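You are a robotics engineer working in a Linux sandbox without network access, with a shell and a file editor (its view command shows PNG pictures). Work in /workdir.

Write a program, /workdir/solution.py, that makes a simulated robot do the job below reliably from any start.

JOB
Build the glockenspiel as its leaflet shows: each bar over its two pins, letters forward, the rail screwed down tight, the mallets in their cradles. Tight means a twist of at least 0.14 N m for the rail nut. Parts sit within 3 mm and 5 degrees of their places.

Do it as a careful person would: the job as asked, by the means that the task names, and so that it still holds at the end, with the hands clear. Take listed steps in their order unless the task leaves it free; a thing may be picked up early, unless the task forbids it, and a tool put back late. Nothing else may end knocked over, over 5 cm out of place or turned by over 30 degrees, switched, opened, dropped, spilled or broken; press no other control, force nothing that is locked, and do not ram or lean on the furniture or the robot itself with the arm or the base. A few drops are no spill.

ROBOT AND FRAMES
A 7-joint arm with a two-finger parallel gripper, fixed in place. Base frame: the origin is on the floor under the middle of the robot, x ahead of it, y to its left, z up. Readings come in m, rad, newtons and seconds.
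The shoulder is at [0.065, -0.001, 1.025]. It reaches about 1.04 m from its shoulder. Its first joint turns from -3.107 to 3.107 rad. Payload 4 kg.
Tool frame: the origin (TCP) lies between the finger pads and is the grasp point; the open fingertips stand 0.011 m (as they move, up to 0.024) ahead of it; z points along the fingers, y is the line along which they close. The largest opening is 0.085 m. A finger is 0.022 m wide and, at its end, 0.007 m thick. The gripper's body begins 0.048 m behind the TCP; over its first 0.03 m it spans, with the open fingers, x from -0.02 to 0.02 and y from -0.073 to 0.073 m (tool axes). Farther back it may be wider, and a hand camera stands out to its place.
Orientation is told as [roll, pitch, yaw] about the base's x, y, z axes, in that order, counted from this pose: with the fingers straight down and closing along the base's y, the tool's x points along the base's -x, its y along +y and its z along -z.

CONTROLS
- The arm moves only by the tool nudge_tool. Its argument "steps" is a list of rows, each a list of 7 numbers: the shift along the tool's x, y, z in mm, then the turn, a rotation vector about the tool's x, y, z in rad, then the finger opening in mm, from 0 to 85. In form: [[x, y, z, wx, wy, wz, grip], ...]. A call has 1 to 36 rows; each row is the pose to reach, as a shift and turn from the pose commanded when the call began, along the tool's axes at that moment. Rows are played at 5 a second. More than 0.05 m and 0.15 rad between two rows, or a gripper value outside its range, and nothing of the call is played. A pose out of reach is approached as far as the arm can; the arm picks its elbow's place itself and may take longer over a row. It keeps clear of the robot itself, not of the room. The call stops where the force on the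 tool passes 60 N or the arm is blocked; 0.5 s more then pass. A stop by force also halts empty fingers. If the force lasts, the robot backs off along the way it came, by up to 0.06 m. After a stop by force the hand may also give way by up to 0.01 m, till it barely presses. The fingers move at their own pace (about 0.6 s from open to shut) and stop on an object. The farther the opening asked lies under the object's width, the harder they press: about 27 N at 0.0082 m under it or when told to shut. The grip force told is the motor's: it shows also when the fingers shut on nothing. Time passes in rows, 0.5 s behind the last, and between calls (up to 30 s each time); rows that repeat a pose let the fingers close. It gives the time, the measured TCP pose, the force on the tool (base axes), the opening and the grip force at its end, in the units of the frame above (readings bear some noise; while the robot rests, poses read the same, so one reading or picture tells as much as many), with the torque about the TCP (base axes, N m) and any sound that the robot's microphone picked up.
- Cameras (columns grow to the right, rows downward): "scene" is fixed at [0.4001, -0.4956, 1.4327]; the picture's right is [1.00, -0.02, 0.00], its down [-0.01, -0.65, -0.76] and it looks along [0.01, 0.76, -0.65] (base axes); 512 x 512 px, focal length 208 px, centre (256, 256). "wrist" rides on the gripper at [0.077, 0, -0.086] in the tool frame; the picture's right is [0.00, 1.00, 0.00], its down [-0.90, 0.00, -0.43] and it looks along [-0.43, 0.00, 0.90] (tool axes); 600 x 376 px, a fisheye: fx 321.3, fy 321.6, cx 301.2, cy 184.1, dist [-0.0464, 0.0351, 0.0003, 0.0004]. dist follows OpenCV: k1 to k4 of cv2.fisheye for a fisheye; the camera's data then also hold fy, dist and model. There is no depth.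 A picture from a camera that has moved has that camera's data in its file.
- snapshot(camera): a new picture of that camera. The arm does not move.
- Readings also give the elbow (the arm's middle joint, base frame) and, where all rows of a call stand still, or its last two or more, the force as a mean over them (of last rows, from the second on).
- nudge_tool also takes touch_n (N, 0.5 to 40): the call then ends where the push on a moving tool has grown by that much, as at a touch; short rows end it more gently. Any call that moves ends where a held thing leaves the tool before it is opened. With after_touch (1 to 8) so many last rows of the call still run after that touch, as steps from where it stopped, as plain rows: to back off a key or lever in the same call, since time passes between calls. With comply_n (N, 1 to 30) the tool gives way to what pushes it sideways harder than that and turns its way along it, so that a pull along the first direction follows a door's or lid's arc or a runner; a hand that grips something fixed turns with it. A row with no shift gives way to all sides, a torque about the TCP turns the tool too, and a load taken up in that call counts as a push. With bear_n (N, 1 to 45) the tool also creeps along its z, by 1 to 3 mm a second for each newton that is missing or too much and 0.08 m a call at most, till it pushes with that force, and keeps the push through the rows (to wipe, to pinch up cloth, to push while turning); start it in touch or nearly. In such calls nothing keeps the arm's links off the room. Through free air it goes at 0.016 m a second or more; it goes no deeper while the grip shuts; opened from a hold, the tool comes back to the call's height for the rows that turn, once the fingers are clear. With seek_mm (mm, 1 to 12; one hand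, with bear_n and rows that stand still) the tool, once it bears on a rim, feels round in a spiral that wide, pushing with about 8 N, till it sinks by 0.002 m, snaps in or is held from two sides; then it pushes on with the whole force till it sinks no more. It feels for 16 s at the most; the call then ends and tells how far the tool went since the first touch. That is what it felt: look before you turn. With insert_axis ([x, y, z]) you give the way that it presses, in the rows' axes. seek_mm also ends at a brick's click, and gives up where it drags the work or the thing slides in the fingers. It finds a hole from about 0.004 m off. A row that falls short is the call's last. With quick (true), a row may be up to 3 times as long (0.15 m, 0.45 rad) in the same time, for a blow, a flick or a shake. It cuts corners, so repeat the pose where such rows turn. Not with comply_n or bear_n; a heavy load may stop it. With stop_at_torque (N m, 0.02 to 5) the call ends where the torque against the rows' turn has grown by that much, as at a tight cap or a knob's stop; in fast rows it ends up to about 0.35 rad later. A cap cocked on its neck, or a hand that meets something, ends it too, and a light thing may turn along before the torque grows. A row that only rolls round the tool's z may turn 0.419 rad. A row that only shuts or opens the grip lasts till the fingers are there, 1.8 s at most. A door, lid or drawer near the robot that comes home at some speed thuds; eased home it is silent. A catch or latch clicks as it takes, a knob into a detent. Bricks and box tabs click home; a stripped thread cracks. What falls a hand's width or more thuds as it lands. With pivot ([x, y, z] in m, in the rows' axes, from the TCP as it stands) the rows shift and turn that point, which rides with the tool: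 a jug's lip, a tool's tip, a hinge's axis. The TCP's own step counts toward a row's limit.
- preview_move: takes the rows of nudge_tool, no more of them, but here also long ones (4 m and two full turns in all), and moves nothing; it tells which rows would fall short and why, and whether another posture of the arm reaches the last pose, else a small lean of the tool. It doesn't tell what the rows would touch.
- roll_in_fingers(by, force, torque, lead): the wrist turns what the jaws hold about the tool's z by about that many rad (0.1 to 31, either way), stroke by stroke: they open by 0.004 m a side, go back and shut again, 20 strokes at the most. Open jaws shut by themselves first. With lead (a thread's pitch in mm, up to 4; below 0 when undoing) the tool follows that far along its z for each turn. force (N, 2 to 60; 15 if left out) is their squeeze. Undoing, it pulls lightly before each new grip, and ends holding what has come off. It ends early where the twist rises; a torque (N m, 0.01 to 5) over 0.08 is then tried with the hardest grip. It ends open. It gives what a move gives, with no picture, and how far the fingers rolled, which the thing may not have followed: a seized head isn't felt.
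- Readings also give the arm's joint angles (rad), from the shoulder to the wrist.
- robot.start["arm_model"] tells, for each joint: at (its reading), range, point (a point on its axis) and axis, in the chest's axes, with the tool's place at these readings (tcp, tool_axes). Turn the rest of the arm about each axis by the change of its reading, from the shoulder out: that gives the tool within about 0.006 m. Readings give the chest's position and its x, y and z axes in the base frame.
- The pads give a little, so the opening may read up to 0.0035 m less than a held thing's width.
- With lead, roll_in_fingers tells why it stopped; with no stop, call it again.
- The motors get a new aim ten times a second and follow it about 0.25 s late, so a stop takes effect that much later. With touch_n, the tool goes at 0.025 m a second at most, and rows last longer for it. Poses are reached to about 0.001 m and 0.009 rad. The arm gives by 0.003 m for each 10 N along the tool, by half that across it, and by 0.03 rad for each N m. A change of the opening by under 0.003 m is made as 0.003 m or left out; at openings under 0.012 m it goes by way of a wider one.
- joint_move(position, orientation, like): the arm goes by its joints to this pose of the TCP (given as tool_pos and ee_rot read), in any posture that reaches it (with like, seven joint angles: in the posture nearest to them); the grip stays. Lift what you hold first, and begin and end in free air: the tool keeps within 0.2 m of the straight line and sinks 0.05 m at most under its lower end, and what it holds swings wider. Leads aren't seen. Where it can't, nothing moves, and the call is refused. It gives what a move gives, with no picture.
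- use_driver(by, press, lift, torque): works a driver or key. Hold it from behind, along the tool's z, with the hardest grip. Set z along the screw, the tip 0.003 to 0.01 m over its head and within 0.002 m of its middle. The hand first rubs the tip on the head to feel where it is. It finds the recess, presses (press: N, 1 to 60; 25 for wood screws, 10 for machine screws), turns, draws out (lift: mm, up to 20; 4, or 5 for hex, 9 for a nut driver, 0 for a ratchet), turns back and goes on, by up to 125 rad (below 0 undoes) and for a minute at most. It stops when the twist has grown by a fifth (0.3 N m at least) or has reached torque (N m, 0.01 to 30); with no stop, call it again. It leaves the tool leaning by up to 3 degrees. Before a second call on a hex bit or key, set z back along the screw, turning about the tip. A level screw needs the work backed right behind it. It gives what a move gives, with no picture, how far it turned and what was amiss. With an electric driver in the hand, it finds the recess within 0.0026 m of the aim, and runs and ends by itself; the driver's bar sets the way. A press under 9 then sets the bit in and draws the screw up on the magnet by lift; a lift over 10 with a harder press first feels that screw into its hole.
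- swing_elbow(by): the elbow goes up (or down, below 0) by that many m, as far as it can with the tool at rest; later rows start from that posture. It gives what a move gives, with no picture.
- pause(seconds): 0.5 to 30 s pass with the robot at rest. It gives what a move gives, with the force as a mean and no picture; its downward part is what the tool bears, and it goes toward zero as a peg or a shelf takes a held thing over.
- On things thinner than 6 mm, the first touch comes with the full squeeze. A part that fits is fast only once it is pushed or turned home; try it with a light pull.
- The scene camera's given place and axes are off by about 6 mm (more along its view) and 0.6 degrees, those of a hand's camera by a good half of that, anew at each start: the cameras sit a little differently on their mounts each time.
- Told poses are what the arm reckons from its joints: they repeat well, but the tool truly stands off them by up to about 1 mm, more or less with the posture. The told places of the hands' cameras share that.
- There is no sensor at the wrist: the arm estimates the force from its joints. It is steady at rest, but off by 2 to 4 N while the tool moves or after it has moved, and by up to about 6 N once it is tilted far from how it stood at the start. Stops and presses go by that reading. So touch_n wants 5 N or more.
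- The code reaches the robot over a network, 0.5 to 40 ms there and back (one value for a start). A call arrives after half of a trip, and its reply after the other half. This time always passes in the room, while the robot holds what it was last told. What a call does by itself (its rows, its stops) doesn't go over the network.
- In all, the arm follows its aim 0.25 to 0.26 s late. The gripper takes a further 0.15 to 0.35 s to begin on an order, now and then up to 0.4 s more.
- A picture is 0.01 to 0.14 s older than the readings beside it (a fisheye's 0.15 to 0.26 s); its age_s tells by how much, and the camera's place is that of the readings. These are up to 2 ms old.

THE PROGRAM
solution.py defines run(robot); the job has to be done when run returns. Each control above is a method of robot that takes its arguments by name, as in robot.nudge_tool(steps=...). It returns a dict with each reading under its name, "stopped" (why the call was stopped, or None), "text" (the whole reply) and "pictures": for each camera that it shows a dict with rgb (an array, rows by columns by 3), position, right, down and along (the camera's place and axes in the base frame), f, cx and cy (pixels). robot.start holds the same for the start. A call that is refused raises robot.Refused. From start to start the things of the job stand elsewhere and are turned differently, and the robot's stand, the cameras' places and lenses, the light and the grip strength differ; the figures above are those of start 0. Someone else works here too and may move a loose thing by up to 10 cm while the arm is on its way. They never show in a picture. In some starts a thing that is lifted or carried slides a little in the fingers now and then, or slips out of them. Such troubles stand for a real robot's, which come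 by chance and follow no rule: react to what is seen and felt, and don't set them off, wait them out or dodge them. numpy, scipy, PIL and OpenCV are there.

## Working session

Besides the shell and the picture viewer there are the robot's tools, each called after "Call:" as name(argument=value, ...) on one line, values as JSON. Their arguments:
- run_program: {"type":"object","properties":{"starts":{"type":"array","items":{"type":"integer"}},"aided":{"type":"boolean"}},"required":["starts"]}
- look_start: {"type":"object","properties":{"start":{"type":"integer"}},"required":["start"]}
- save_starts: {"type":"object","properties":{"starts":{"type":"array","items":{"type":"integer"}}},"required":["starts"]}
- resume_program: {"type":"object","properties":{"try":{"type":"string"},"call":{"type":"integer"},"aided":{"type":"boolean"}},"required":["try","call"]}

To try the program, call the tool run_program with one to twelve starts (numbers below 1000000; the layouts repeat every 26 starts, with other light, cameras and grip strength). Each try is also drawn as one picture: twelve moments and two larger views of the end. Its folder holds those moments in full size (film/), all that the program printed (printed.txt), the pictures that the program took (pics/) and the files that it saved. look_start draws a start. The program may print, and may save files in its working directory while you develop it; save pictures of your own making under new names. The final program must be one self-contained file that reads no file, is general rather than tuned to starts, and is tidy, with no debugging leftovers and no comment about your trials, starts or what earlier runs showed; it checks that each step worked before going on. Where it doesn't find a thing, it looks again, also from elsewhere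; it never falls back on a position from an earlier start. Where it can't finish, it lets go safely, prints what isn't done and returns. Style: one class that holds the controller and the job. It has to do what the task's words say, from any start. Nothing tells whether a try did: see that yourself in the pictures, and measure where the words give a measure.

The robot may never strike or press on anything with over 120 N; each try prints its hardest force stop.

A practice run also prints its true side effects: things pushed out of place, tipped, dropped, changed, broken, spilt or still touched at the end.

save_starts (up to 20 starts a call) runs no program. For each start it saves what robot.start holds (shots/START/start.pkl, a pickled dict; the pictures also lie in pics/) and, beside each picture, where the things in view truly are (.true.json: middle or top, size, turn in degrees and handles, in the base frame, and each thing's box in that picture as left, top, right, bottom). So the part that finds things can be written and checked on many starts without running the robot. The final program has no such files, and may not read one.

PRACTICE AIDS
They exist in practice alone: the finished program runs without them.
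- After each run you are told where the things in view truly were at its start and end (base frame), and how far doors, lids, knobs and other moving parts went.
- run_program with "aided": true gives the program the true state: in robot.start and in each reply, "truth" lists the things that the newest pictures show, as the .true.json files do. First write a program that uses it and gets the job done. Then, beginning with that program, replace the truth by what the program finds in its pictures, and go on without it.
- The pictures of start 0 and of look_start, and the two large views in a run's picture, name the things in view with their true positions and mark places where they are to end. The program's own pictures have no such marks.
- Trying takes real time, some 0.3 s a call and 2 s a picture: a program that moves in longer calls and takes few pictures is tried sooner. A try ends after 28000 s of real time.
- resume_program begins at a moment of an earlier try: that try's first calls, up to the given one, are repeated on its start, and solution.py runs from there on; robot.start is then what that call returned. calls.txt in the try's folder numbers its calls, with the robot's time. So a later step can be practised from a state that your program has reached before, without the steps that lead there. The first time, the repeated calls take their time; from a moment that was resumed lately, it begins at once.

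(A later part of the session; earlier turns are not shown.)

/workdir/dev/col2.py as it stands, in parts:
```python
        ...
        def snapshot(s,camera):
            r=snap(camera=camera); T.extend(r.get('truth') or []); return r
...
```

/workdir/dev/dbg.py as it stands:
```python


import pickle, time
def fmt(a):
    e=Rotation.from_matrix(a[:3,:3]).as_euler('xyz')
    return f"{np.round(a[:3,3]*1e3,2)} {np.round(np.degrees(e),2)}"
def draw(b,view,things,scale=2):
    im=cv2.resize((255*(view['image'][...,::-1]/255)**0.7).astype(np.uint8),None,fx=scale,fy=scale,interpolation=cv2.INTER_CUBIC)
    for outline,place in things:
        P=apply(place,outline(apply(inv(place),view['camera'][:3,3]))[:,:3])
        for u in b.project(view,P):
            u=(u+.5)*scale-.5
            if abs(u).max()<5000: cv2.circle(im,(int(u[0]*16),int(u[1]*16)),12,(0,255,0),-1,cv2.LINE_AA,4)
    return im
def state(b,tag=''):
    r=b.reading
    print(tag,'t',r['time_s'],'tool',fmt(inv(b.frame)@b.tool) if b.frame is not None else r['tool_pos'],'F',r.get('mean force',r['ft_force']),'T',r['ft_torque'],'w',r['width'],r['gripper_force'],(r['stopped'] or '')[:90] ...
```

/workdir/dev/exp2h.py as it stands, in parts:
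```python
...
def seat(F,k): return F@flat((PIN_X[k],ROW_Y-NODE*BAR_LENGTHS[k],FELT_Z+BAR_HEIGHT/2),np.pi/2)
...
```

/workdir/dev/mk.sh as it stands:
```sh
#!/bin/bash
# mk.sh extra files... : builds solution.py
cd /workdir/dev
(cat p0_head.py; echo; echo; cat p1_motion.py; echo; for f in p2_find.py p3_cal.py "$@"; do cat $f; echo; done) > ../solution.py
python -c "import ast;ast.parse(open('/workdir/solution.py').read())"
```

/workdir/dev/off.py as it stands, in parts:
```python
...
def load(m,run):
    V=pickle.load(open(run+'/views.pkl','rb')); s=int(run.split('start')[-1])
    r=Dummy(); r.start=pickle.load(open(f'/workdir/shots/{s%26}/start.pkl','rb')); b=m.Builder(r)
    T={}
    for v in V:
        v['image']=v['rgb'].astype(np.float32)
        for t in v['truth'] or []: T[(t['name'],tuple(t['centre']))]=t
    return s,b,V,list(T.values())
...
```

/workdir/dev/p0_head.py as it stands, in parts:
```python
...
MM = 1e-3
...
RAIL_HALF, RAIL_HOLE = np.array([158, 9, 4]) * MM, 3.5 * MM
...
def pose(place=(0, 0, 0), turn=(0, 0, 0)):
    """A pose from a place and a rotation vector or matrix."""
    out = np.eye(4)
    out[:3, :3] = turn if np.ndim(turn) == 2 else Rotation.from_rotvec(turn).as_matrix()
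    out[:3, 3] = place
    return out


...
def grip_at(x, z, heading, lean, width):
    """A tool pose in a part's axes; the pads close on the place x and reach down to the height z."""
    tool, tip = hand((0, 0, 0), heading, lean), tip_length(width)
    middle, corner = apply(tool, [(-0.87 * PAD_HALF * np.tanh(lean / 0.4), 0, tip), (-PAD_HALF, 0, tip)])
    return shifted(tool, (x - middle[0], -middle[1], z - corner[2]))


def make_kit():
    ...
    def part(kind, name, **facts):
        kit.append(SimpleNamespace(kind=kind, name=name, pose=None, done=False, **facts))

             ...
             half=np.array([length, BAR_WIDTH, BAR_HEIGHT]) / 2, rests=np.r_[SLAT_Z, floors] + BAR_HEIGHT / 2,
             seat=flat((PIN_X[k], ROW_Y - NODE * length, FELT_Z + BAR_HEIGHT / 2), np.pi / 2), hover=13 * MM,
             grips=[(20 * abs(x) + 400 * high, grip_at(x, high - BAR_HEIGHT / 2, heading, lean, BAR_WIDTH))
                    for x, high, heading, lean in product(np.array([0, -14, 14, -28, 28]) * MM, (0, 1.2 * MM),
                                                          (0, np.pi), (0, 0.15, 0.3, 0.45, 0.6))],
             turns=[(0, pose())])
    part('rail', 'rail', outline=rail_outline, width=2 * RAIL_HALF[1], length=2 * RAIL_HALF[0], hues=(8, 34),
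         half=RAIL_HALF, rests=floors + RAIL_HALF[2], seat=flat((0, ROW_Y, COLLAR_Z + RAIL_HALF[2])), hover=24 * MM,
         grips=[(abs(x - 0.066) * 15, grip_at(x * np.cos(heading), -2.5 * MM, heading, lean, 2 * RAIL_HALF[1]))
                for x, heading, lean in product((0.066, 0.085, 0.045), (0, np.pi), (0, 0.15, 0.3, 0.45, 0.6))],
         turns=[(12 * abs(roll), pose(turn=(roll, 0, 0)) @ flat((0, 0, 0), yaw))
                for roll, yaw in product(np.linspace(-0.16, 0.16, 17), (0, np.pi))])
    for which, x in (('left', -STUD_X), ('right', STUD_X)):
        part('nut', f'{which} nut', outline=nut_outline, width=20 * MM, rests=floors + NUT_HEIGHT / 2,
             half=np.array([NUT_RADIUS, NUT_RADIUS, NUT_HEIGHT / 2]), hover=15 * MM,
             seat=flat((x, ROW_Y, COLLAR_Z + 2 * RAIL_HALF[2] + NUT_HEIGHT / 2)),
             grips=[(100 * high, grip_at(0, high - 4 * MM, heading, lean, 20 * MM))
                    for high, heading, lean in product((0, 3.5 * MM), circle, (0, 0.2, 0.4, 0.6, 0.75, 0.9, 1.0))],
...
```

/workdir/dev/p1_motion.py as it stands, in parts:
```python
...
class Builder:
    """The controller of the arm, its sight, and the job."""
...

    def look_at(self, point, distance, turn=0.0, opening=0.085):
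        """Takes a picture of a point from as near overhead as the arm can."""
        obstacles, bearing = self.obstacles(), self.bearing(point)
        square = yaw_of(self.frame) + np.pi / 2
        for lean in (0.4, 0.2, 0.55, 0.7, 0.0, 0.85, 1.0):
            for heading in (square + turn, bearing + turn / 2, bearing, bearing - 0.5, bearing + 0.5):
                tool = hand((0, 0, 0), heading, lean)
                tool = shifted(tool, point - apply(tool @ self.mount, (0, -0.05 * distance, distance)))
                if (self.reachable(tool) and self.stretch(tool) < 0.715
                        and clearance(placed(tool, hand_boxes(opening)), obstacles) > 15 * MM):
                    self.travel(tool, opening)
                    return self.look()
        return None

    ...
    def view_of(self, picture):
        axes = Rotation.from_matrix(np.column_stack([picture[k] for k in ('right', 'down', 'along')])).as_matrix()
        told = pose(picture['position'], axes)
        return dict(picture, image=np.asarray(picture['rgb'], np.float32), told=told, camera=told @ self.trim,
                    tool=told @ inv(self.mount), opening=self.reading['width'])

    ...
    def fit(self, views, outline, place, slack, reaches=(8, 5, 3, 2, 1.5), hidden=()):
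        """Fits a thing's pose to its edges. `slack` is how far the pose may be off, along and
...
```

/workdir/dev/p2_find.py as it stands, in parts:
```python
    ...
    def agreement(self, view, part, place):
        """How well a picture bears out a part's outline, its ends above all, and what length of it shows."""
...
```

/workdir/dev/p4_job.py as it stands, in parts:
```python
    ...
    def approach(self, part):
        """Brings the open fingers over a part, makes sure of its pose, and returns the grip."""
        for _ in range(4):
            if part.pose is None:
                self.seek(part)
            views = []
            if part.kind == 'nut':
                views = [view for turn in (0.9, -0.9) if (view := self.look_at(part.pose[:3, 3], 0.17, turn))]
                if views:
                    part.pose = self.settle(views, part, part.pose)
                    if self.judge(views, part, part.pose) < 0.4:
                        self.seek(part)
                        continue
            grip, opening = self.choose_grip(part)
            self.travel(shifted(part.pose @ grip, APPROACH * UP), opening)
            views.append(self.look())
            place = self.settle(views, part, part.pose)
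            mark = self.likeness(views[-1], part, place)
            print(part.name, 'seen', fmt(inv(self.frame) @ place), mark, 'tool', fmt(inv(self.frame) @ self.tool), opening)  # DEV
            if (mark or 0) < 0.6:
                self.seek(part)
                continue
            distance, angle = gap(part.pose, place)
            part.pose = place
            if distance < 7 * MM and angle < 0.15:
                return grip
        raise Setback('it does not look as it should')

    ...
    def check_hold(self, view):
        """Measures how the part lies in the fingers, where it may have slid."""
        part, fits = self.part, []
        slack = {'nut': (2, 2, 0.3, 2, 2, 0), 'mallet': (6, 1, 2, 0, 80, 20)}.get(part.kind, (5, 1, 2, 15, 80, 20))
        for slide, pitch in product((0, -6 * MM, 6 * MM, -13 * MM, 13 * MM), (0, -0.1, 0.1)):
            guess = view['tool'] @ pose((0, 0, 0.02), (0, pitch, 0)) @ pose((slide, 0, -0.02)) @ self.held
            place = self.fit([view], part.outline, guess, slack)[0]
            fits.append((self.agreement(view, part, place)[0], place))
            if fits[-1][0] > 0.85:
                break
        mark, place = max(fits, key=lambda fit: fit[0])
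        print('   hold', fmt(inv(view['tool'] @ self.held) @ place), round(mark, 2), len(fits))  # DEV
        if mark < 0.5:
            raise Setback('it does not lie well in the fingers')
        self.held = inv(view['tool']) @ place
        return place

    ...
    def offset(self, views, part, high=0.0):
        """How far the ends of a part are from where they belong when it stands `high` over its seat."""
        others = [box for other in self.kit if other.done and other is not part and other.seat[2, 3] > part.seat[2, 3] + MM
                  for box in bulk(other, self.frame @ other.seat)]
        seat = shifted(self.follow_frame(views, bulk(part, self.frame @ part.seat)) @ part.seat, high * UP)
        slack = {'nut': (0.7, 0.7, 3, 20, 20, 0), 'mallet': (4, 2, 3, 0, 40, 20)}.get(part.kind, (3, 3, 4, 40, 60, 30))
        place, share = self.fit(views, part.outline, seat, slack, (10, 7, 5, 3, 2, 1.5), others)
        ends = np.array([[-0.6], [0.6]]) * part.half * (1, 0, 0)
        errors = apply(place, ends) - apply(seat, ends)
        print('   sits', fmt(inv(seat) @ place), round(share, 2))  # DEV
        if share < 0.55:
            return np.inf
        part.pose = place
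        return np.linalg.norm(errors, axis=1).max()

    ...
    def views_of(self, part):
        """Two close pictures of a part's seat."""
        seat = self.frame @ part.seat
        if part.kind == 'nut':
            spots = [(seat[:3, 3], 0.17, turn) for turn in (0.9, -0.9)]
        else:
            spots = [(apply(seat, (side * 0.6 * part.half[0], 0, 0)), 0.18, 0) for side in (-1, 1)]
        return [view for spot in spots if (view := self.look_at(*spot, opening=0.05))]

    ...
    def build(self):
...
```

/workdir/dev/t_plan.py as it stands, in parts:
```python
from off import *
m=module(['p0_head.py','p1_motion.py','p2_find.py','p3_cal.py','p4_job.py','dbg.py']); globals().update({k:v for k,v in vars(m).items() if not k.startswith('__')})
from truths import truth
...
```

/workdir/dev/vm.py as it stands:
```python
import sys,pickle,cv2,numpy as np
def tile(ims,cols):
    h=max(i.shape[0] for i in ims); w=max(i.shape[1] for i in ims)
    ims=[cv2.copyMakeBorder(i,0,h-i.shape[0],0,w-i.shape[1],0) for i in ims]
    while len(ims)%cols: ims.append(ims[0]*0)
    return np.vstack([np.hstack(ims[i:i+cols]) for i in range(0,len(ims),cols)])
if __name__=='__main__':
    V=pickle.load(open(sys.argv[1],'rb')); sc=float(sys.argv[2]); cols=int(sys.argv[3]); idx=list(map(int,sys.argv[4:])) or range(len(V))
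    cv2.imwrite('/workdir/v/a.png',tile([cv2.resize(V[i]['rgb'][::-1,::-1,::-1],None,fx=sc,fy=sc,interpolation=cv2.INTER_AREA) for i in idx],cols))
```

Call:
run_program(starts=[2,5])

```text
start 2: the program ran to its end; ended at 945 s after 565 calls; force stops 0; side effects: none; picture: runs/021_start2/film.png
truly, at the start (base frame, m): glockenspiel frame middle [0.464, 0.327, 0.756], turned -49.0 degrees; tone bar middle [0.189, 0.451, 0.742], turned -45.0 degrees; tone bar middle [0.647, -0.009, 0.742], turned -45.0 degrees; tone bar middle [0.536, 0.101, 0.742], turned -45.0 degrees; tone bar middle [0.116, 0.525, 0.742], turned -45.0 degrees; tone bar middle [0.573, 0.065, 0.742], turned -45.0 degrees; tone bar middle [0.226, 0.414, 0.742], turned -45.0 degrees; tone bar middle [0.61, 0.028, 0.742], turned -45.0 degrees; tone bar middle [0.153, 0.488, 0.742], turned -45.0 degrees; keeper rail middle [0.359, 0.207, 0.729], turned -46.0 degrees; mallet middle [0.302, 0.594, 0.744], turned -45.0 degrees; mallet middle [0.721, 0.172, 0.744], turned -45.0 degrees; rail nut middle [0.185, 0.585, 0.736], turned 146.0 degrees; rail nut middle [0.394, 0.114, 0.731], turned 77.0 degrees; parts rest middle [0.214, 0.512, 0.738], turned -45.0 degrees; glockenspiel leaflet middle [0.637, 0.522, 0.858], turned -45.0 degrees
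truly, at the end (base frame, m): glockenspiel frame middle [0.464, 0.327, 0.756], turned -49.0 degrees; tone bar middle [0.413, 0.426, 0.759], turned -49.0 degrees; tone bar middle [0.435, 0.404, 0.759], turned -50.0 degrees; tone bar middle [0.457, 0.382, 0.759], turned -49.0 degrees; tone bar middle [0.478, 0.36, 0.759], turned -49.0 degrees; tone bar middle [0.5, 0.337, 0.759], turned -49.0 degrees; tone bar middle [0.522, 0.316, 0.759], turned -49.0 degrees; tone bar middle [0.543, 0.294, 0.759], turned -49.0 degrees; tone bar middle [0.564, 0.271, 0.759], turned -49.0 degrees; keeper rail middle [0.515, 0.371, 0.772], turned -49.0 degrees; mallet middle [0.302, 0.594, 0.744], turned -45.0 degrees; mallet middle [0.721, 0.172, 0.744], turned -45.0 degrees; rail nut middle [0.419, 0.482, 0.782], turned 104.0 degrees; rail nut middle [0.407, 0.282, 0.743], turned 83.0 degrees; glockenspiel leaflet middle [0.637, 0.522, 0.858], turned -45.0 degrees; parts rest middle [0.634, 0.089, 0.738], turned -45.0 degrees
truly, parts that move: c six piano key turns from 0 (shut) to 3 (open) degrees: -0 at the start, -0 to -0 on the way, -0 at the end; a sharp five piano key turns from 0 (shut) to 3 (open) degrees: -0 at the start, -0 to -0 on the way, -0 at the end; d sharp five piano key turns from 0 (shut) to 3 (open) degrees: -0 at the start, -0 to -0 on the way, -0 at the end; b five piano key turns from 0 (shut) to 3 (open) degrees: -0 at the start, -0 to -0 on the way, -0 at the end; g sharp five piano key turns from 0 (shut) to 3 (open) degrees: -0 at the start, -0 to -0 on the way, -0 at the end
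ld [0.07 0.04 0.08] [0.   0.01 0.  ] 0.66 15
   frame [-0.01 -0.05 -0.23] [ 0.01 -0.09 -0.05] 0.84
   sink 6.6 [ 1.   -0.27 13.58] [ 0.08 -0.12 -0.34] stopped in row 6: the force on the tool 
   hold [-0.45 -0.32  0.14] [-3.49  4.54 -0.12] 0.74 15
   frame [ 0.23  0.11 -0.46] [ 0.02 -0.04 -0.03] 0.82
   hold [0.65 0.46 0.09] [ 3.5  -4.54 -0.16] 0.71 15
   frame [-0.19  0.47 -0.27] [ 0.03 -0.02  0.03] 0.84
   hold [-0.6  -0.47  0.08] [-3.5   4.54 -0.12] 0.72 15
   frame [-0.02 -0.61 -0.49] [ 0.01 -0.07 -0.05] 0.85
   hold [-0.4  -0.3   0.12] [-3.49  4.54 -0.12] 0.72 15
   frame [-0.23  0.5  -0.48] [ 0.01 -0.07  0.06] 0.9
The left nut: it does not come to rest over its place.
left nut seen [ -3.25 -74.    18.  ] [ 0.   -0.   49.08] 0.5672810236147612 tool [ -3.7  -74.67  70.75] [-179.89    0.     86.73] 0.033
left nut seen [ -3.36 -74.13  18.  ] [ 0.    0.   49.01] 0.29194681966345115 tool [ -2.9  -73.9   70.25] [179.89  -0.23  86.45] 0.033
left nut seen [ -3.25 -74.11  18.  ] [ 0.   -0.   49.05] 1.0 tool [ -3.37 -74.29  70.45] [-179.89    0.29   86.62] 0.033
   gripped 0.0203 24.2 [-0.37  0.39  0.2 ] [ 0.19  0.22 -0.13] -0.1
   hold [-0.64 -0.62  0.11] [-3.5   4.53 -0.17] 0.74 15
   frame [-0.01  0.22 -0.29] [ 0.04 -0.06  0.04] 0.89
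   hold [ 0.   -0.03 -0.02] [ 0. -0. -0.] 0.76 15
   frame [ 0.59  0.15 -0.2 ] [-0.01 -0.03 -0.05] 0.84
   sink 6.1 [-0.61 -0.33 13.08] [ 0.04 -0.    0.2 ] stopped in row 11: the force on the tool
   hold [ 0.02  0.03 -0.  ] [ 0. -0. -0.] 0.74 15
   frame [-0.18 -0.08 -0.21] [ 0.03 -0.    0.  ] 0.87
   hold [-0.05 -0.03 -0.02] [ 0. -0. -0.] 0.74 15
   frame [-0.06 -0.41 -0.37] [ 0.01 -0.01  0.01] 0.82
   sink 6.1 [ 0.43  0.82 13.05] [-0.05  0.09 -0.33] stopped in row 9: the force on the tool 
   hold [-0.    0.01 -0.03] [ 0.01 -0.   -0.  ] 0.74 15
   frame [ 0.12  0.18 -0.16] [ 0.01 -0.03  0.  ] 0.91
   hold [-0.03 -0.03 -0.  ] [ 0. -0. -0.] 0.76 15
   frame [-0.24 -0.13 -0.07] [-0.   -0.03  0.05] 0.83
   sink 5.6 [-0.02  0.07 12.6 ] [-0.04 -0.08  0.13] stopped in row 11: the force on the tool
   hold [ 0.02  0.02 -0.  ] [ 0. -0. -0.] 0.74 15
   frame [ 0.09  0.12 -0.48] [ 0.04 -0.06  0.01] 0.9
   hold [-0.01 -0.05 -0.05] [0. 0. 0.] 0.76 15
   frame [ 0.24  0.19 -0.21] [-0.   -0.02  0.01] 0.85
   sink 5.9 [-0.31  0.63 12.86] [ 0.11 -0.1  -0.28] stopped in row 7: the force on the tool 
The left nut: it does not go onto its place.
Stopped: the left nut could not be fitted.
Not done: left nut, right nut, rear mallet, front mallet.

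start 5: the program ran to its end; ended at 669 s after 424 calls; force stops 0; side effects: none; picture: runs/021_start5/film.png
truly, at the start (base frame, m): glockenspiel frame middle [0.559, 0.364, 0.756], turned -45.0 degrees; tone bar middle [0.298, 0.502, 0.742], turned -47.0 degrees; tone bar middle [0.815, 0.044, 0.742], turned -46.0 degrees; tone bar middle [0.706, 0.156, 0.742], turned -46.0 degrees; tone bar middle [0.226, 0.578, 0.742], turned -47.0 degrees; tone bar middle [0.743, 0.119, 0.742], turned -46.0 degrees; tone bar middle [0.333, 0.464, 0.742], turned -47.0 degrees; tone bar middle [0.779, 0.082, 0.742], turned -46.0 degrees; tone bar middle [0.262, 0.54, 0.742], turned -47.0 degrees; keeper rail middle [0.427, 0.262, 0.729], turned 130.0 degrees; mallet middle [0.413, 0.643, 0.744], turned -47.0 degrees; mallet middle [0.893, 0.223, 0.744], turned -46.0 degrees; rail nut middle [0.315, 0.679, 0.736], turned 71.0 degrees; rail nut middle [0.772, 0.298, 0.731], turned 154.0 degrees; parts rest middle [0.804, 0.142, 0.738], turned -46.0 degrees
truly, at the end (base frame, m): glockenspiel frame middle [0.559, 0.364, 0.756], turned -45.0 degrees; tone bar middle [0.501, 0.459, 0.759], turned -45.0 degrees; tone bar middle [0.525, 0.438, 0.759], turned -45.0 degrees; tone bar middle [0.548, 0.419, 0.759], turned -45.0 degrees; tone bar middle [0.571, 0.397, 0.759], turned -45.0 degrees; tone bar middle [0.595, 0.377, 0.759], turned -45.0 degrees; tone bar middle [0.617, 0.357, 0.759], turned -45.0 degrees; tone bar middle [0.641, 0.336, 0.759], turned -45.0 degrees; tone bar middle [0.663, 0.315, 0.759], turned -45.0 degrees; keeper rail middle [0.607, 0.412, 0.772], turned -45.0 degrees; mallet middle [0.413, 0.643, 0.744], turned -47.0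 degrees; mallet middle [0.893, 0.223, 0.744], turned -46.0 degrees; rail nut middle [0.503, 0.515, 0.788], turned 54.0 degrees; rail nut middle [0.772, 0.298, 0.731], turned 154.0 degrees; parts rest middle [0.804, 0.142, 0.738], turned -46.0 degrees; patch lead middle [0.949, 0.013, 0.728]
truly, parts that move: c six piano key turns from 0 (shut) to 3 (open) degrees: -0 at the start, -0 to -0 on the way, -0 at the end; a sharp five piano key turns from 0 (shut) to 3 (open) degrees: -0 at the start, -0 to -0 on the way, -0 at the end; b five piano key turns from 0 (shut) to 3 (open) degrees: -0 at the start, -0 to -0 on the way, -0 at the end; d sharp five piano key turns from 0 (shut) to 3 (open) degrees: -0 at the start, -0 to -0 on the way, -0 at the end
76.68   -5.5   112.14] 0.033
left nut seen [-395.66   50.51   11.  ] [ 0.   -0.   44.65] 1.0 tool [-394.04   50.1    76.21] [-175.07  -14.09  110.94] 0.033
left nut seen [-395.88   50.33   11.  ] [ 0.   -0.   44.74] 1.0 tool [-394.18   50.1    74.81] [-174.21  -10.49  110.94] 0.033
left nut seen [-395.63   50.27   11.  ] [ 0.   -0.   44.42] 1.0 tool [-394.82   49.47   74.21] [-177.19   -4.3   111.97] 0.033
The left nut: it does not look as it should.
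left nut seen [-396.1    50.67   11.  ] [-0.    0.   44.89] 1.0 tool [-396.73   51.66   73.01] [178.22  -5.21 112.08] 0.033
left nut seen [-395.68   50.37   11.  ] [ 0.   -0.   44.52] 1.0 tool [-394.11   49.89   71.61] [-173.87   -3.38  111.97] 0.033
left nut seen [-395.76   50.47   11.  ] [ 0.   -0.   43.86] 1.0 tool [-394.11   50.6    69.21] [-172.61   -3.21  111.85] 0.033
   gripped 0.0209 26.0 [ 0.19 -0.2  -0.36] [0.07 0.16 0.03] 0.5
   hold [-0.25 -0.48  0.06] [ 5.29 -2.19 -0.08] 0.72 15
   frame [-0.16 -0.42 -0.84] [ 0.04 -0.05  0.11] 0.96
   hold [-0.25 -0.49  0.24] [-5.31  2.19 -0.12] 0.7 15
   frame [ 0.27  0.65 -0.08] [ 0.06 -0.03 -0.07] 0.94
   hold [0.31 0.69 0.05] [ 5.29 -2.19 -0.08] 0.74 15
   frame [-0.81 -0.55 -0.29] [ 0.02 -0.09  0.09] 0.91
   hold [-0.2  -0.44  0.23] [-5.3   2.19 -0.12] 0.77 15
   frame [0.65 0.31 0.  ] [ 0.06 -0.02 -0.1 ] 0.89
The left nut: it does not come to rest over its place.
left nut seen [-395.71   51.75   11.  ] [ 0.   -0.   43.54] 1.0 tool [-394.95   51.44   72.81] [-175.3    -3.61  110.85] 0.033
left nut seen [-395.95   51.64   11.  ] [ 0.    0.   43.61] 1.0 tool [-394.38   52.58   75.01] [-176.1    -6.59   80.54] 0.033
left nut seen [-396.15   50.83   12.15] [-4.16  9.67 43.36] 0.9027626346828735 tool [-395.01   53.35   72.61] [-173.18   -5.33  110.1 ] 0.033
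   gripped 0.0209 26.1 [-0.12 -0.16 -0.45] [0.14 0.14 0.17] 0.2
   hold [-0.47 -0.1  -0.03] [ 0.   -0.01 -0.  ] 0.74 15
   frame [-0.46  0.19  0.17] [-0.   -0.01  0.07] 0.89
   hold [-0.01  0.01 -0.01] [ 0.01 -0.   -0.  ] 0.72 15
   frame [-0.16 -0.01  0.26] [-0.01 -0.04 -0.02] 0.93
   sink 0.1 [-0.65 -0.23  7.13] [-0.29 -0.07 -0.13] 
   frame [0.34 0.14 0.44] [-0.01 -0.04  0.03] 0.89
   sits [-0.15  1.79  4.19] [0.46 0.27 0.  ] 0.94
The left nut: it does not stand on its stud.
The left nut: it does not look as it should.
The left nut: it does not look as it should.
The left nut: it does not look as it should.
Stopped: the left nut could not be fitted.
Not done: left nut, right nut, rear mallet, front mallet.
```

```bash
cd /workdir && grep -n -A60 "^rail seen" runs/021_start2/printed.txt | cut -c1-200 | head -75
```

```text
78:rail seen [  23.17 -158.56    4.  ] [   0.     -0.   -176.62] 0.967209407507915 tool [  88.64 -154.78   58.35] [-1.7989e+02  1.1000e-01  3.4400e+00] 0.031000000000000003
79-   gripped 0.0179 24.3 [ 0.02 -0.03 -0.57] [ 0.11  0.11 -0.06] 0.4
80-   hold [-0.21  0.06  0.15] [ 0.01 -0.21 -0.03] 0.88 1
81-   frame [ 0.09 -0.22 -0.31] [ 0.02  0.03 -0.02] 0.95
82-   hold [-5.94  0.01  0.01] [0.   0.32 0.05] 0.81 15
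83-   frame [ 0.1   0.23 -0.24] [0.02 0.02 0.04] 0.94
84-   hold [ 6.12 -0.02  1.34] [ 0.03 -0.82 -0.04] 0.88 5
85-   frame [-0.03 -0.07 -0.14] [0.04 0.03 0.01] 0.92
86-   hold [ 3.91  0.06 -2.43] [-0.01  1.1   0.05] 0.86 6
87-   frame [-0.08  0.15 -0.19] [ 0.01  0.02 -0.01] 0.95
88-The rail: it does not come to rest over its place.
89:rail seen [  27.22 -158.72    4.  ] [   0.     -0.   -176.63] 1.0 tool [  88.79 -155.5    57.65] [179.71   0.     3.43] 0.031000000000000003
90-   gripped 0.0179 23.4 [-0.3   0.25  0.03] [-0.17  0.11 -0.06] -0.2
91-   hold [0.22 0.21 0.56] [ 0.01 -0.42  0.13] 0.91 1
92-   frame [ 0.01 -0.17 -0.31] [ 0.03  0.01 -0.01] 0.97
93-   hold [ 0.45 -0.06  1.39] [-0.02 -0.74 -0.04] 0.92 2
94-   frame [0.04 0.3  0.06] [ 0.03  0.04 -0.  ] 0.97
95-   rail t 277.4 tool [66.5  68.05 78.85] [ 1.796e+02  1.100e-01 -6.000e-02] F [0.0, -1.4, 0.7] T [0.28, 0.17, 0.08] w 0.0179 23.7  []
96-   sink -0.0 [-0.12 -0.27  0.97] [ 0.02 -0.44 -0.08] 
97-   frame [ 0.19 -0.09 -0.5 ] [0.1  0.   0.04] 0.9
98-   sits [0.88 0.61 0.25] [-0.69  0.04 -0.03] 0.9
99-left nut seen [-377.03  -44.73   11.  ] [ 0.   -0.   49.33] 1.0 tool [-375.67  -44.83   68.85] [-177.31   -4.41  124.19] 0.033
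100-   gripped 0.0221 27.0 [-0.35  0.05 -0.2 ] [0.14 0.08 0.03] 0.3
101-   hold [0.16 0.03 0.08] [ 5.53 -1.49 -0.06] 0.73 15
102-   frame [ 0.12 -0.8  -0.23] [ 0.01 -0.03  0.15] 0.9
103-   hold [0.   0.04 0.04] [ 0. -0. -0.] 0.73 15
104-   frame [ 0.23 -0.07 -0.37] [ 0.01 -0.03 -0.08] 0.9
105-   sink -0.4 [-0.22  0.47  6.55] [-0.02  0.16  0.01] 
106-   frame [-0.16 -0.14 -0.78] [ 0.01 -0.05  0.12] 0.9
107-   sits [-0.21  1.27  1.62] [-0.42  0.53 -0.  ] 0.7
108-   screw 2.2 6.3 [18, 18, 18, 18, 6, 18, 18, 18, 18, 18, 18, 18, 18, 18, 18, 18, 18, 18, 3, 2, 9]
109-   frame [-0.74  0.73 -0.35] [ 0.03 -0.    0.15] 0.94
110-   sits [ 0.28 -0.53  9.15] [-3.22 -0.19  0.  ] 0.81
111-The left nut: it does not sit in its place.
112-left nut seen [ 115.59 -193.68    6.  ] [ 0. -0. 49.] 0.7710153768497691 tool [ 115.67 -193.15   58.85] [ 1.7983e+02 -1.1000e-01  6.4030e+01] 0.033
113-   gripped 0.0221 26.2 [-0.51  0.17  0.6 ] [ 0.14  0.16 -0.02] -0.6
114-   hold [-0.01 -0.17  0.04] [ 1.49 -5.53 -0.05] 0.73 15
115-   frame [ 0.68 -0.91 -0.26] [ 0.02 -0.   -0.14] 0.89
116-   hold [0.16 0.12 0.13] [0.01 0.   0.  ] 0.71 15
117-   frame [-0.02 -0.07 -0.51] [ 0.03 -0.04  0.06] 0.93
118-   sink 6.8 [ 0.65 -0.18 13.77] [-0.01 -0.22  0.02] stopped in row 9: the force on the tool 
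119-   hold [-0.03 -0.03  0.08] [-0.    0.01 -0.  ] 0.73 15
120-   frame [ 0.11 -0.05 -0.24] [ 0.02 -0.07  0.06] 0.85
121-   hold [-0.47 -0.15  0.14] [-1.49  5.54 -0.09] 0.71 15
122-   frame [-0.12 -0.02 -0.57] [ 0.03 -0.04 -0.08] 0.9
123-   hold [0.05 0.03 0.07] [-0.  0.  0.] 0.8 15
124-   frame [-0.21  0.2  -0.53] [ 0.04 -0.03  0.03] 0.84
125-   sink 6.0 [ 1.44 -0.07 12.97] [-0.    0.16 -0.14] stopped in row 8: the force on the tool 
126-   hold [0.58 0.15 0.02] [ 1.49 -5.53 -0.05] 0.73 15
127-   frame [ 0.33  0.02 -0.41] [ 0.01 -0.03  0.01] 0.89
128-   hold [-0.5  -0.11  0.15] [-1.49  5.54 -0.09] 0.71 15
129-   frame [ 0.05 -0.3  -0.55] [ 0.02 -0.06 -0.08] 0.91
130-   hold [-0.49 -0.11  0.09] [-1.49  5.52 -0.09] 0.7 15
131-   frame [-0.5   0.39 -0.25] [ 0.02 -0.03  0.07] 0.9
132-   hold [ 0.5   0.11 -0.02] [ 1.49 -5.53 -0.05] 0.8 15
133-   frame [ 0.03 -0.03 -0.21] [-0.01 -0.01  0.01] 0.9
134-The left nut: it does not come to rest over its place.
135-left nut seen [ 115.48 -191.3     6.  ] [-0.   -0.   49.48] 0.6553415889746368 tool [ 114.98 -191.05   58.25] [-1.7989e+02 -1.1000e-01  6.4420e+01] 0.033
136-   gripped 0.0216 25.1 [-0.05  0.27  0.  ] [ 0.31 -0.04  0.11] -0.0
137-   hold [ 0.03 -0.1   0.07] [ 1.48 -5.54 -0.04] 0.75 15
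138-   frame [ 0.23 -0.29 -0.44] [ 0.02 -0.05 -0.05] 0.85
139-   hold [0.21 0.08 0.17] [ 0.01 -0.01 -0.  ] 0.72 15
140-   frame [ 0.3  -0.34 -0.5 ] [ 0.03 -0.06  0.04] 0.9
141-   sink 6.9 [ 0.8   0.29 13.84] [ 0.18 -0.42 -0.15] stopped in row 7: the force on the tool 
142-   hold [-0.05 -0.04  0.04] [-0.  0.  0.] 0.8 15
143-   frame [-0.29  0.15 -0.46] [ 0.03 -0.05 -0.06] 0.87
144-   hold [0.22 0.06 0.11] [ 0.   -0.01 -0.  ] 0.7 15
145-   frame [ 0.07  0.37 -0.35] [ 0.01 -0.02  0.09] 0.93
146-   sink 6.8 [-0.04  0.22 13.8 ] [ 0.13  0.26 -0.19] stopped in row 5: the force on the tool 
147-   hold [0.26 0.08 0.04] [ 1.47 -5.53 -0.04] 0.72 15
148-   frame [ 0.26 -0.36 -0.59] [ 0.02 -0.06  0.01] 0.86
149-   hold [ 0.06  0.01 -0.03] [-0.    0.01 -0.  ] 0.7 15
```

View /workdir/runs/021_start2/film.png

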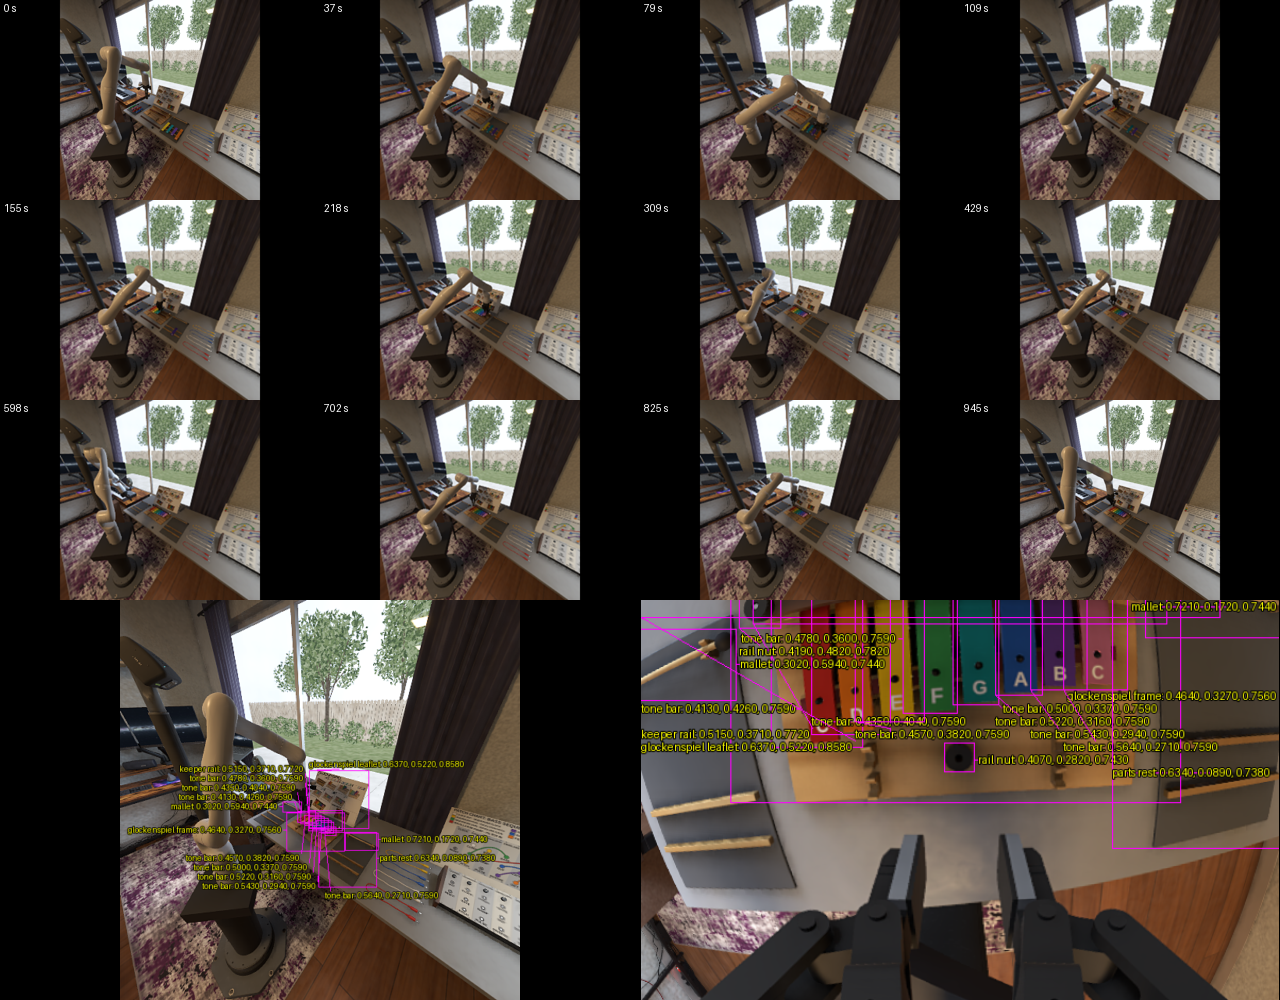

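```bash
cd /workdir && grep -n "snapshot" runs/021_start2/calls.txt | awk -F'[: ]' '$3>275 && $3<520{printf "%s@%s ", $2,$3}'; echo; ls runs/021_start2/pics/*wrist.png | sed 's/.*\///;s/_wrist.png//' | tr '\n' ' '; cat runs/021_start2/pics/$(ls runs/021_start2/pics | grep wrist.json | tail -1)
```

```text
190@286.8 192@288.6 194@292.7 196@297.3 198@302.9 204@312.2 206@314.3 210@321.7 
000 004 006 009 011 014 016 019 021 024 026 028 031 033 035 038 040 042 045 052 055 060 062 070 072 077 079 087 089 094 096 104 106 110 113 120 122 127 129 136 138 143 145 152 154 159 161 168 170 175 177 181 183 190 192 194 197 206 212 214 222 224 227 229 231 238 240 244 343 345 349 351 353 355 357 359 361 363 365 367 369 371 373 376 378 380 382 384 390 392 397 399 401 405 407 409 411 420 422 424 430 432 436 438 442 444 449 451 460 462 464 471 473 477 479 483 485 489 491 500 503 505 507 509 511 513 515 521 523 525 527 531 534 536 540 542 544 546 554 556 558 560 562 564 567 569 571 573 575 577 579 581 583 589 591 595 597 602 604 608 610 {"position": [0.4618, 0.5319, 0.909], "right": [0.7472, -0.6646, 0.0068], "down": [-0.6275, -0.702, 0.3368], "along": [-0.219, -0.256, -0.9416], "f": 321.3, "cx": 301.2, "cy": 184.1, "fy": 321.6, "dist": [-0.0464, 0.0351, 0.0003, 0.0004], "model": "fisheye", "age_s": 0.201}
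```

```bash
cd /workdir && python -c "
import cv2,numpy as np,sys
sys.path.insert(0,'dev')
from vm import tile
a=[cv2.imread(f'runs/021_start2/pics/{n}_wrist.png')[:,100:500] for n in (227,229,231,238,240,244,343,345)]
a=[(255*(i/255)**0.7).astype(np.uint8) for i in a]
cv2.imwrite('v/a.png',tile(a,4))"
```

```text
(no output)
```

View /workdir/v/a.png

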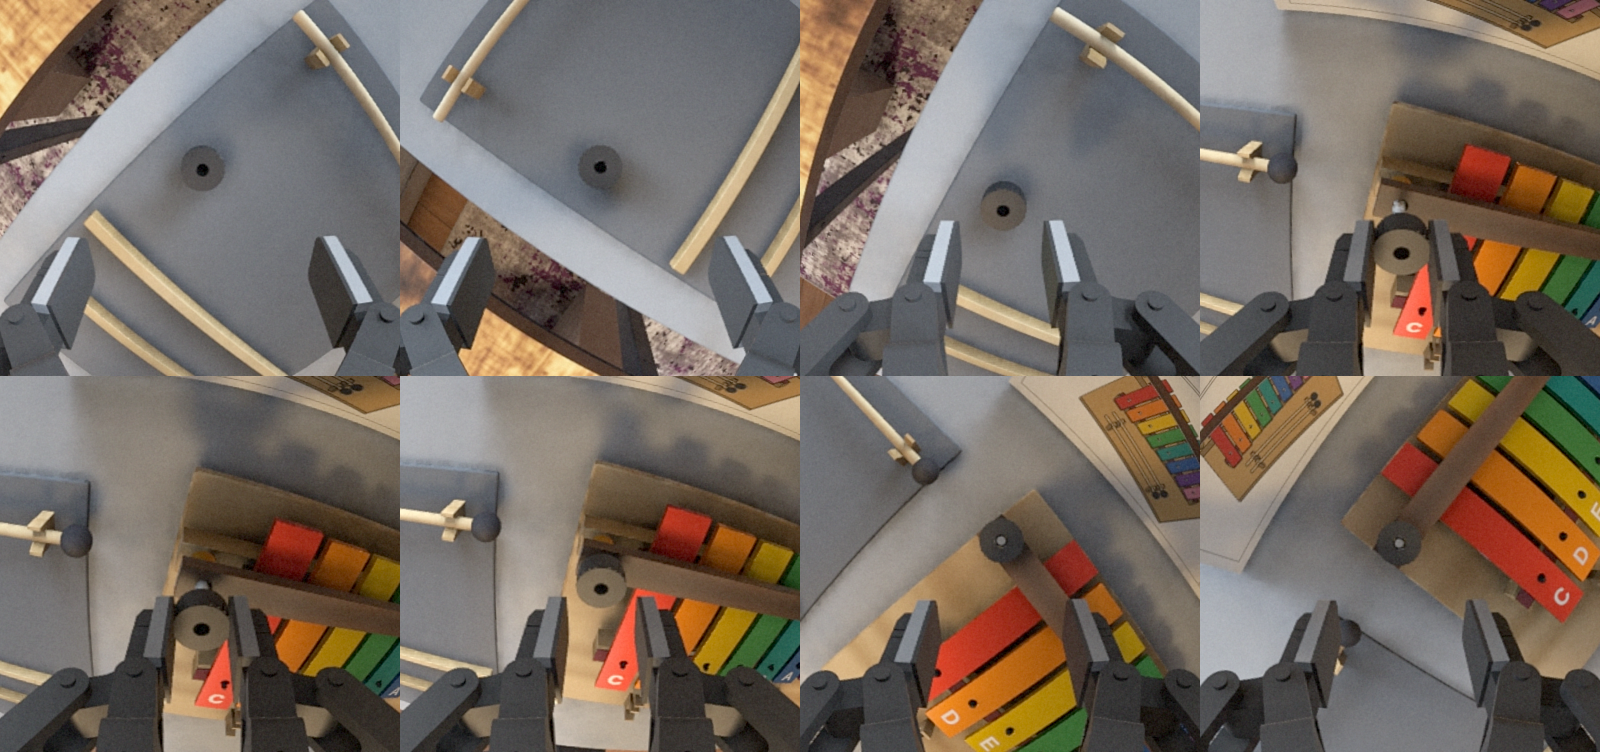

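```bash
cd /workdir && df -h . | tail -1; python -c "
import cv2,numpy as np,sys
sys.path.insert(0,'dev')
from vm import tile
a=[cv2.imread(f'runs/021_start2/pics/{n}_wrist.png')[:260,150:450] for n in (190,192,194,197,212,214)]
a=[cv2.resize((255*(i/255)**0.7).astype(np.uint8),None,fx=1.5,fy=1.5,interpolation=cv2.INTER_CUBIC) for i in a]
cv2.imwrite('v/a.png',tile(a,3))"; python -c "
import pickle;D=pickle.load(open('/workdir/runs/019_start12/views.pkl','rb')) if __import__('os').path.exists('/workdir/runs/019_start12/views.pkl') else None
print(D['truth'][:2] if D else None)"; ls runs
```

```text
/dev/vda        252G  2.4G   79G   3% /
None
002_start1
004_start0
005_start0
006_start0
007_start0
008_start0
009_start0
010_start0
011_start0
012_start0
013_start0
014_start0
015_start24
016_start12
016_start13
016_start16
016_start20
016_start21
016_start22
016_start23
016_start5
016_start8
016_start9
017_start2
017_start24
018_start26
018_start27
018_start28
018_start29
018_start30
018_start31
018_start32
018_start33
018_start34
018_start35
018_start36
018_start37
019_start29
019_start30
019_start35
020_start2
021_start2
021_start5
```

View /workdir/v/a.png

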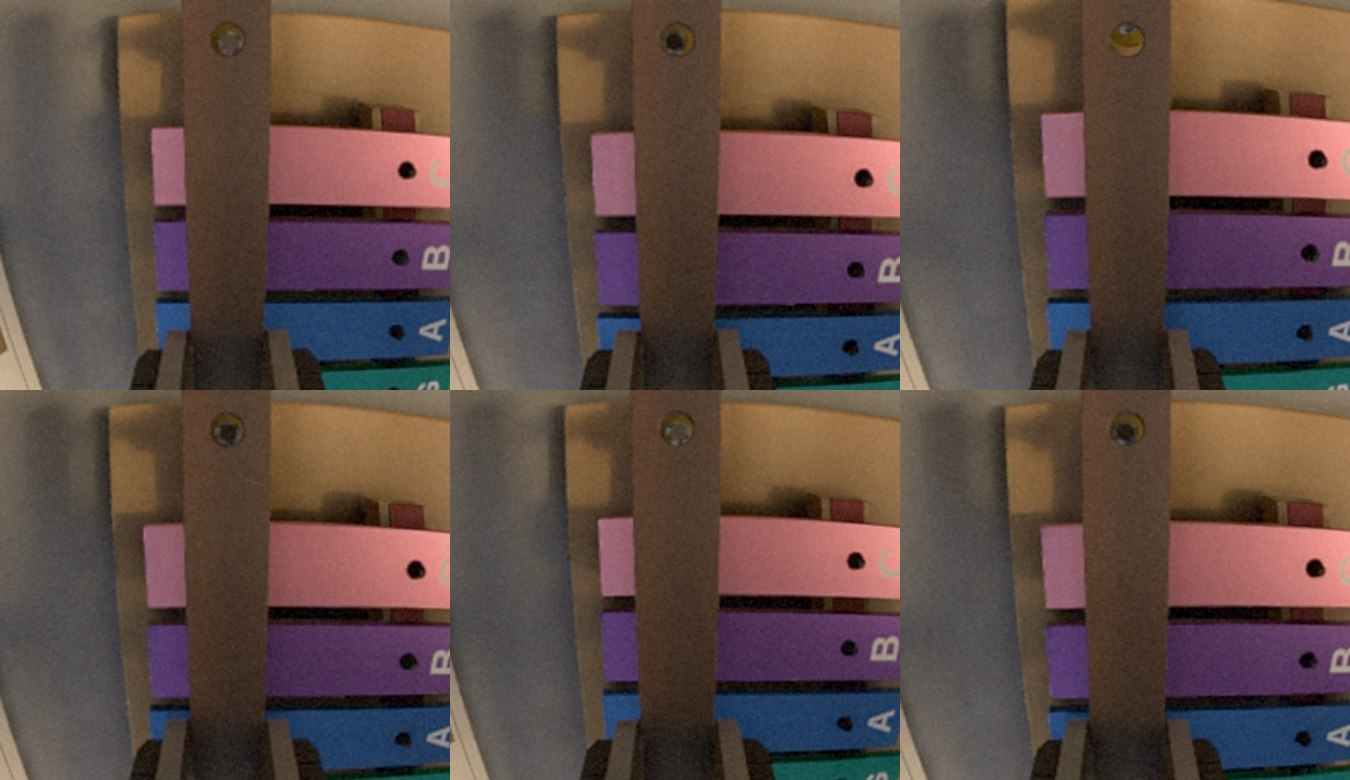

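```bash
cd /workdir/dev && python - <<'E'
s=open('p0_head.py').read()
s=s.replace("""grips=[(abs(x - 0.066) * 15, grip_at(x * np.cos(heading), -2.5 * MM, heading, lean, 2 * RAIL_HALF[1]))
                for x, heading, lean in product((0.066, 0.085, 0.045), (0, np.pi), (0, 0.15, 0.3, 0.45, 0.6))],""",
"""grips=[(abs(x - 0.078) * 25, grip_at(x * np.cos(heading), -2.5 * MM, heading, lean, 2 * RAIL_HALF[1]))
                for x, heading, lean in product((0.078, 0.092, 0.06), (0, np.pi), (0, 0.15, 0.3, 0.45, 0.6))],""")
open('p0_head.py','w').write(s)
s=open('p1_motion.py').read()
s=s.replace('''    def look_at(self, point, distance, turn=0.0, opening=0.085):
        """Takes a picture of a point from as near overhead as the arm can."""''','''    def look_at(self, point, distance, turn=0.0, slant=0.0, opening=0.085):
        """Takes a picture of a point from overhead, or with a slant, as nearly as the arm can."""''')
s=s.replace("for lean in (0.4, 0.2, 0.55, 0.7, 0.0, 0.85, 1.0):","for lean in sorted((0.0, 0.2, 0.4, 0.55, 0.7, 0.85, 1.0), key=lambda lean: abs(lean + slant - 0.38)):")
open('p1_motion.py','w').write(s)
s=open('p4_job.py').read()
s=s.replace("(view := self.look_at(part.pose[:3, 3], 0.17, turn))]","(view := self.look_at(part.pose[:3, 3], 0.17, turn, 0.4))]")
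old=s[s.index("        part, fits = self.part, []"):s.index("        mark, place = max(fits, key")]
new='''        part, fits = self.part, []
        slack = {'nut': (2, 2, 0.3, 30, 30, 0), 'mallet': (6, 1, 2, 0, 80, 20)}.get(part.kind, (5, 1, 2, 15, 80, 20))
        for slide, pitch in product((0, -6 * MM, 6 * MM, -13 * MM, 13 * MM), (0, -0.1, 0.1) if part.kind != 'nut' else (0,)):
            guess = view['tool'] @ pose((0, 0, 0.02), (0, pitch, 0)) @ pose((slide, 0, -0.02)) @ self.held
            place = self.fit([view], part.outline, guess, slack)[0]
            fits.append((self.agreement(view, part, place)[0] - 0.08 * bool(fits), place))
            if fits[-1][0] > 0.8:
                break
'''
s=s.replace(old,new)
s=s.replace("slack = {'nut': (0.7, 0.7, 3, 20, 20, 0),","slack = {'nut': (0.05, 0.05, 5, 0, 0, 0),")
s=s.replace("spots = [(seat[:3, 3], 0.17, turn) for turn in (0.9, -0.9)]","spots = [(seat[:3, 3], 0.16, turn, 0.4) for turn in (0.9, -0.9)]")
s=s.replace("if distance < 7 * MM and angle < 0.15:","if distance < 7 * MM and angle < (0.3 if part.kind == 'nut' else 0.15):")
open('p4_job.py','w').write(s)
E
cat >> dbg.py <<'E'

import hashlib, inspect
LOG=[]
_look=Builder.look
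def _logged(self):
    r=self.robot.snapshot(camera='wrist'); v=self.view_of(r['pictures']['wrist'])
    tags=[f.function for f in inspect.stack(0)[1:6] if f.function not in('<listcomp>','build','run')]
    LOG.append(dict({k:x for k,x in v.items() if k not in('rgb','image')},md5=hashlib.md5(np.ascontiguousarray(v['rgb']).tobytes()).hexdigest(),tags=tags,truth=r.get('truth'),
        frame=self.frame,trim=self.trim,held=None if self.part is None else self.held.copy(),part=getattr(self.part,'name',None),t=self.reading['time_s'],
        poses={p.name:p.pose for p in self.kit},done=[p.name for p in self.kit if p.done],leaflet=self.leaflet))
    return v
Builder.look=_logged
_print=print
def print(*a):
    _print(f"{B[0].reading['time_s']:.0f}|{len(LOG)-1}",*a) if B else _print(*a)
B=[]
def run(robot):
    np.set_printoptions(suppress=True,linewidth=200)
    B.append(Builder(robot))
    try: B[0].build()
    finally: pickle.dump(LOG,open('log.pkl','wb')); _print('cpu',round(time.process_time())); _print('.\n'*700)
E
./mk.sh p4_job.py dbg.py
```

```text
(no output)
```

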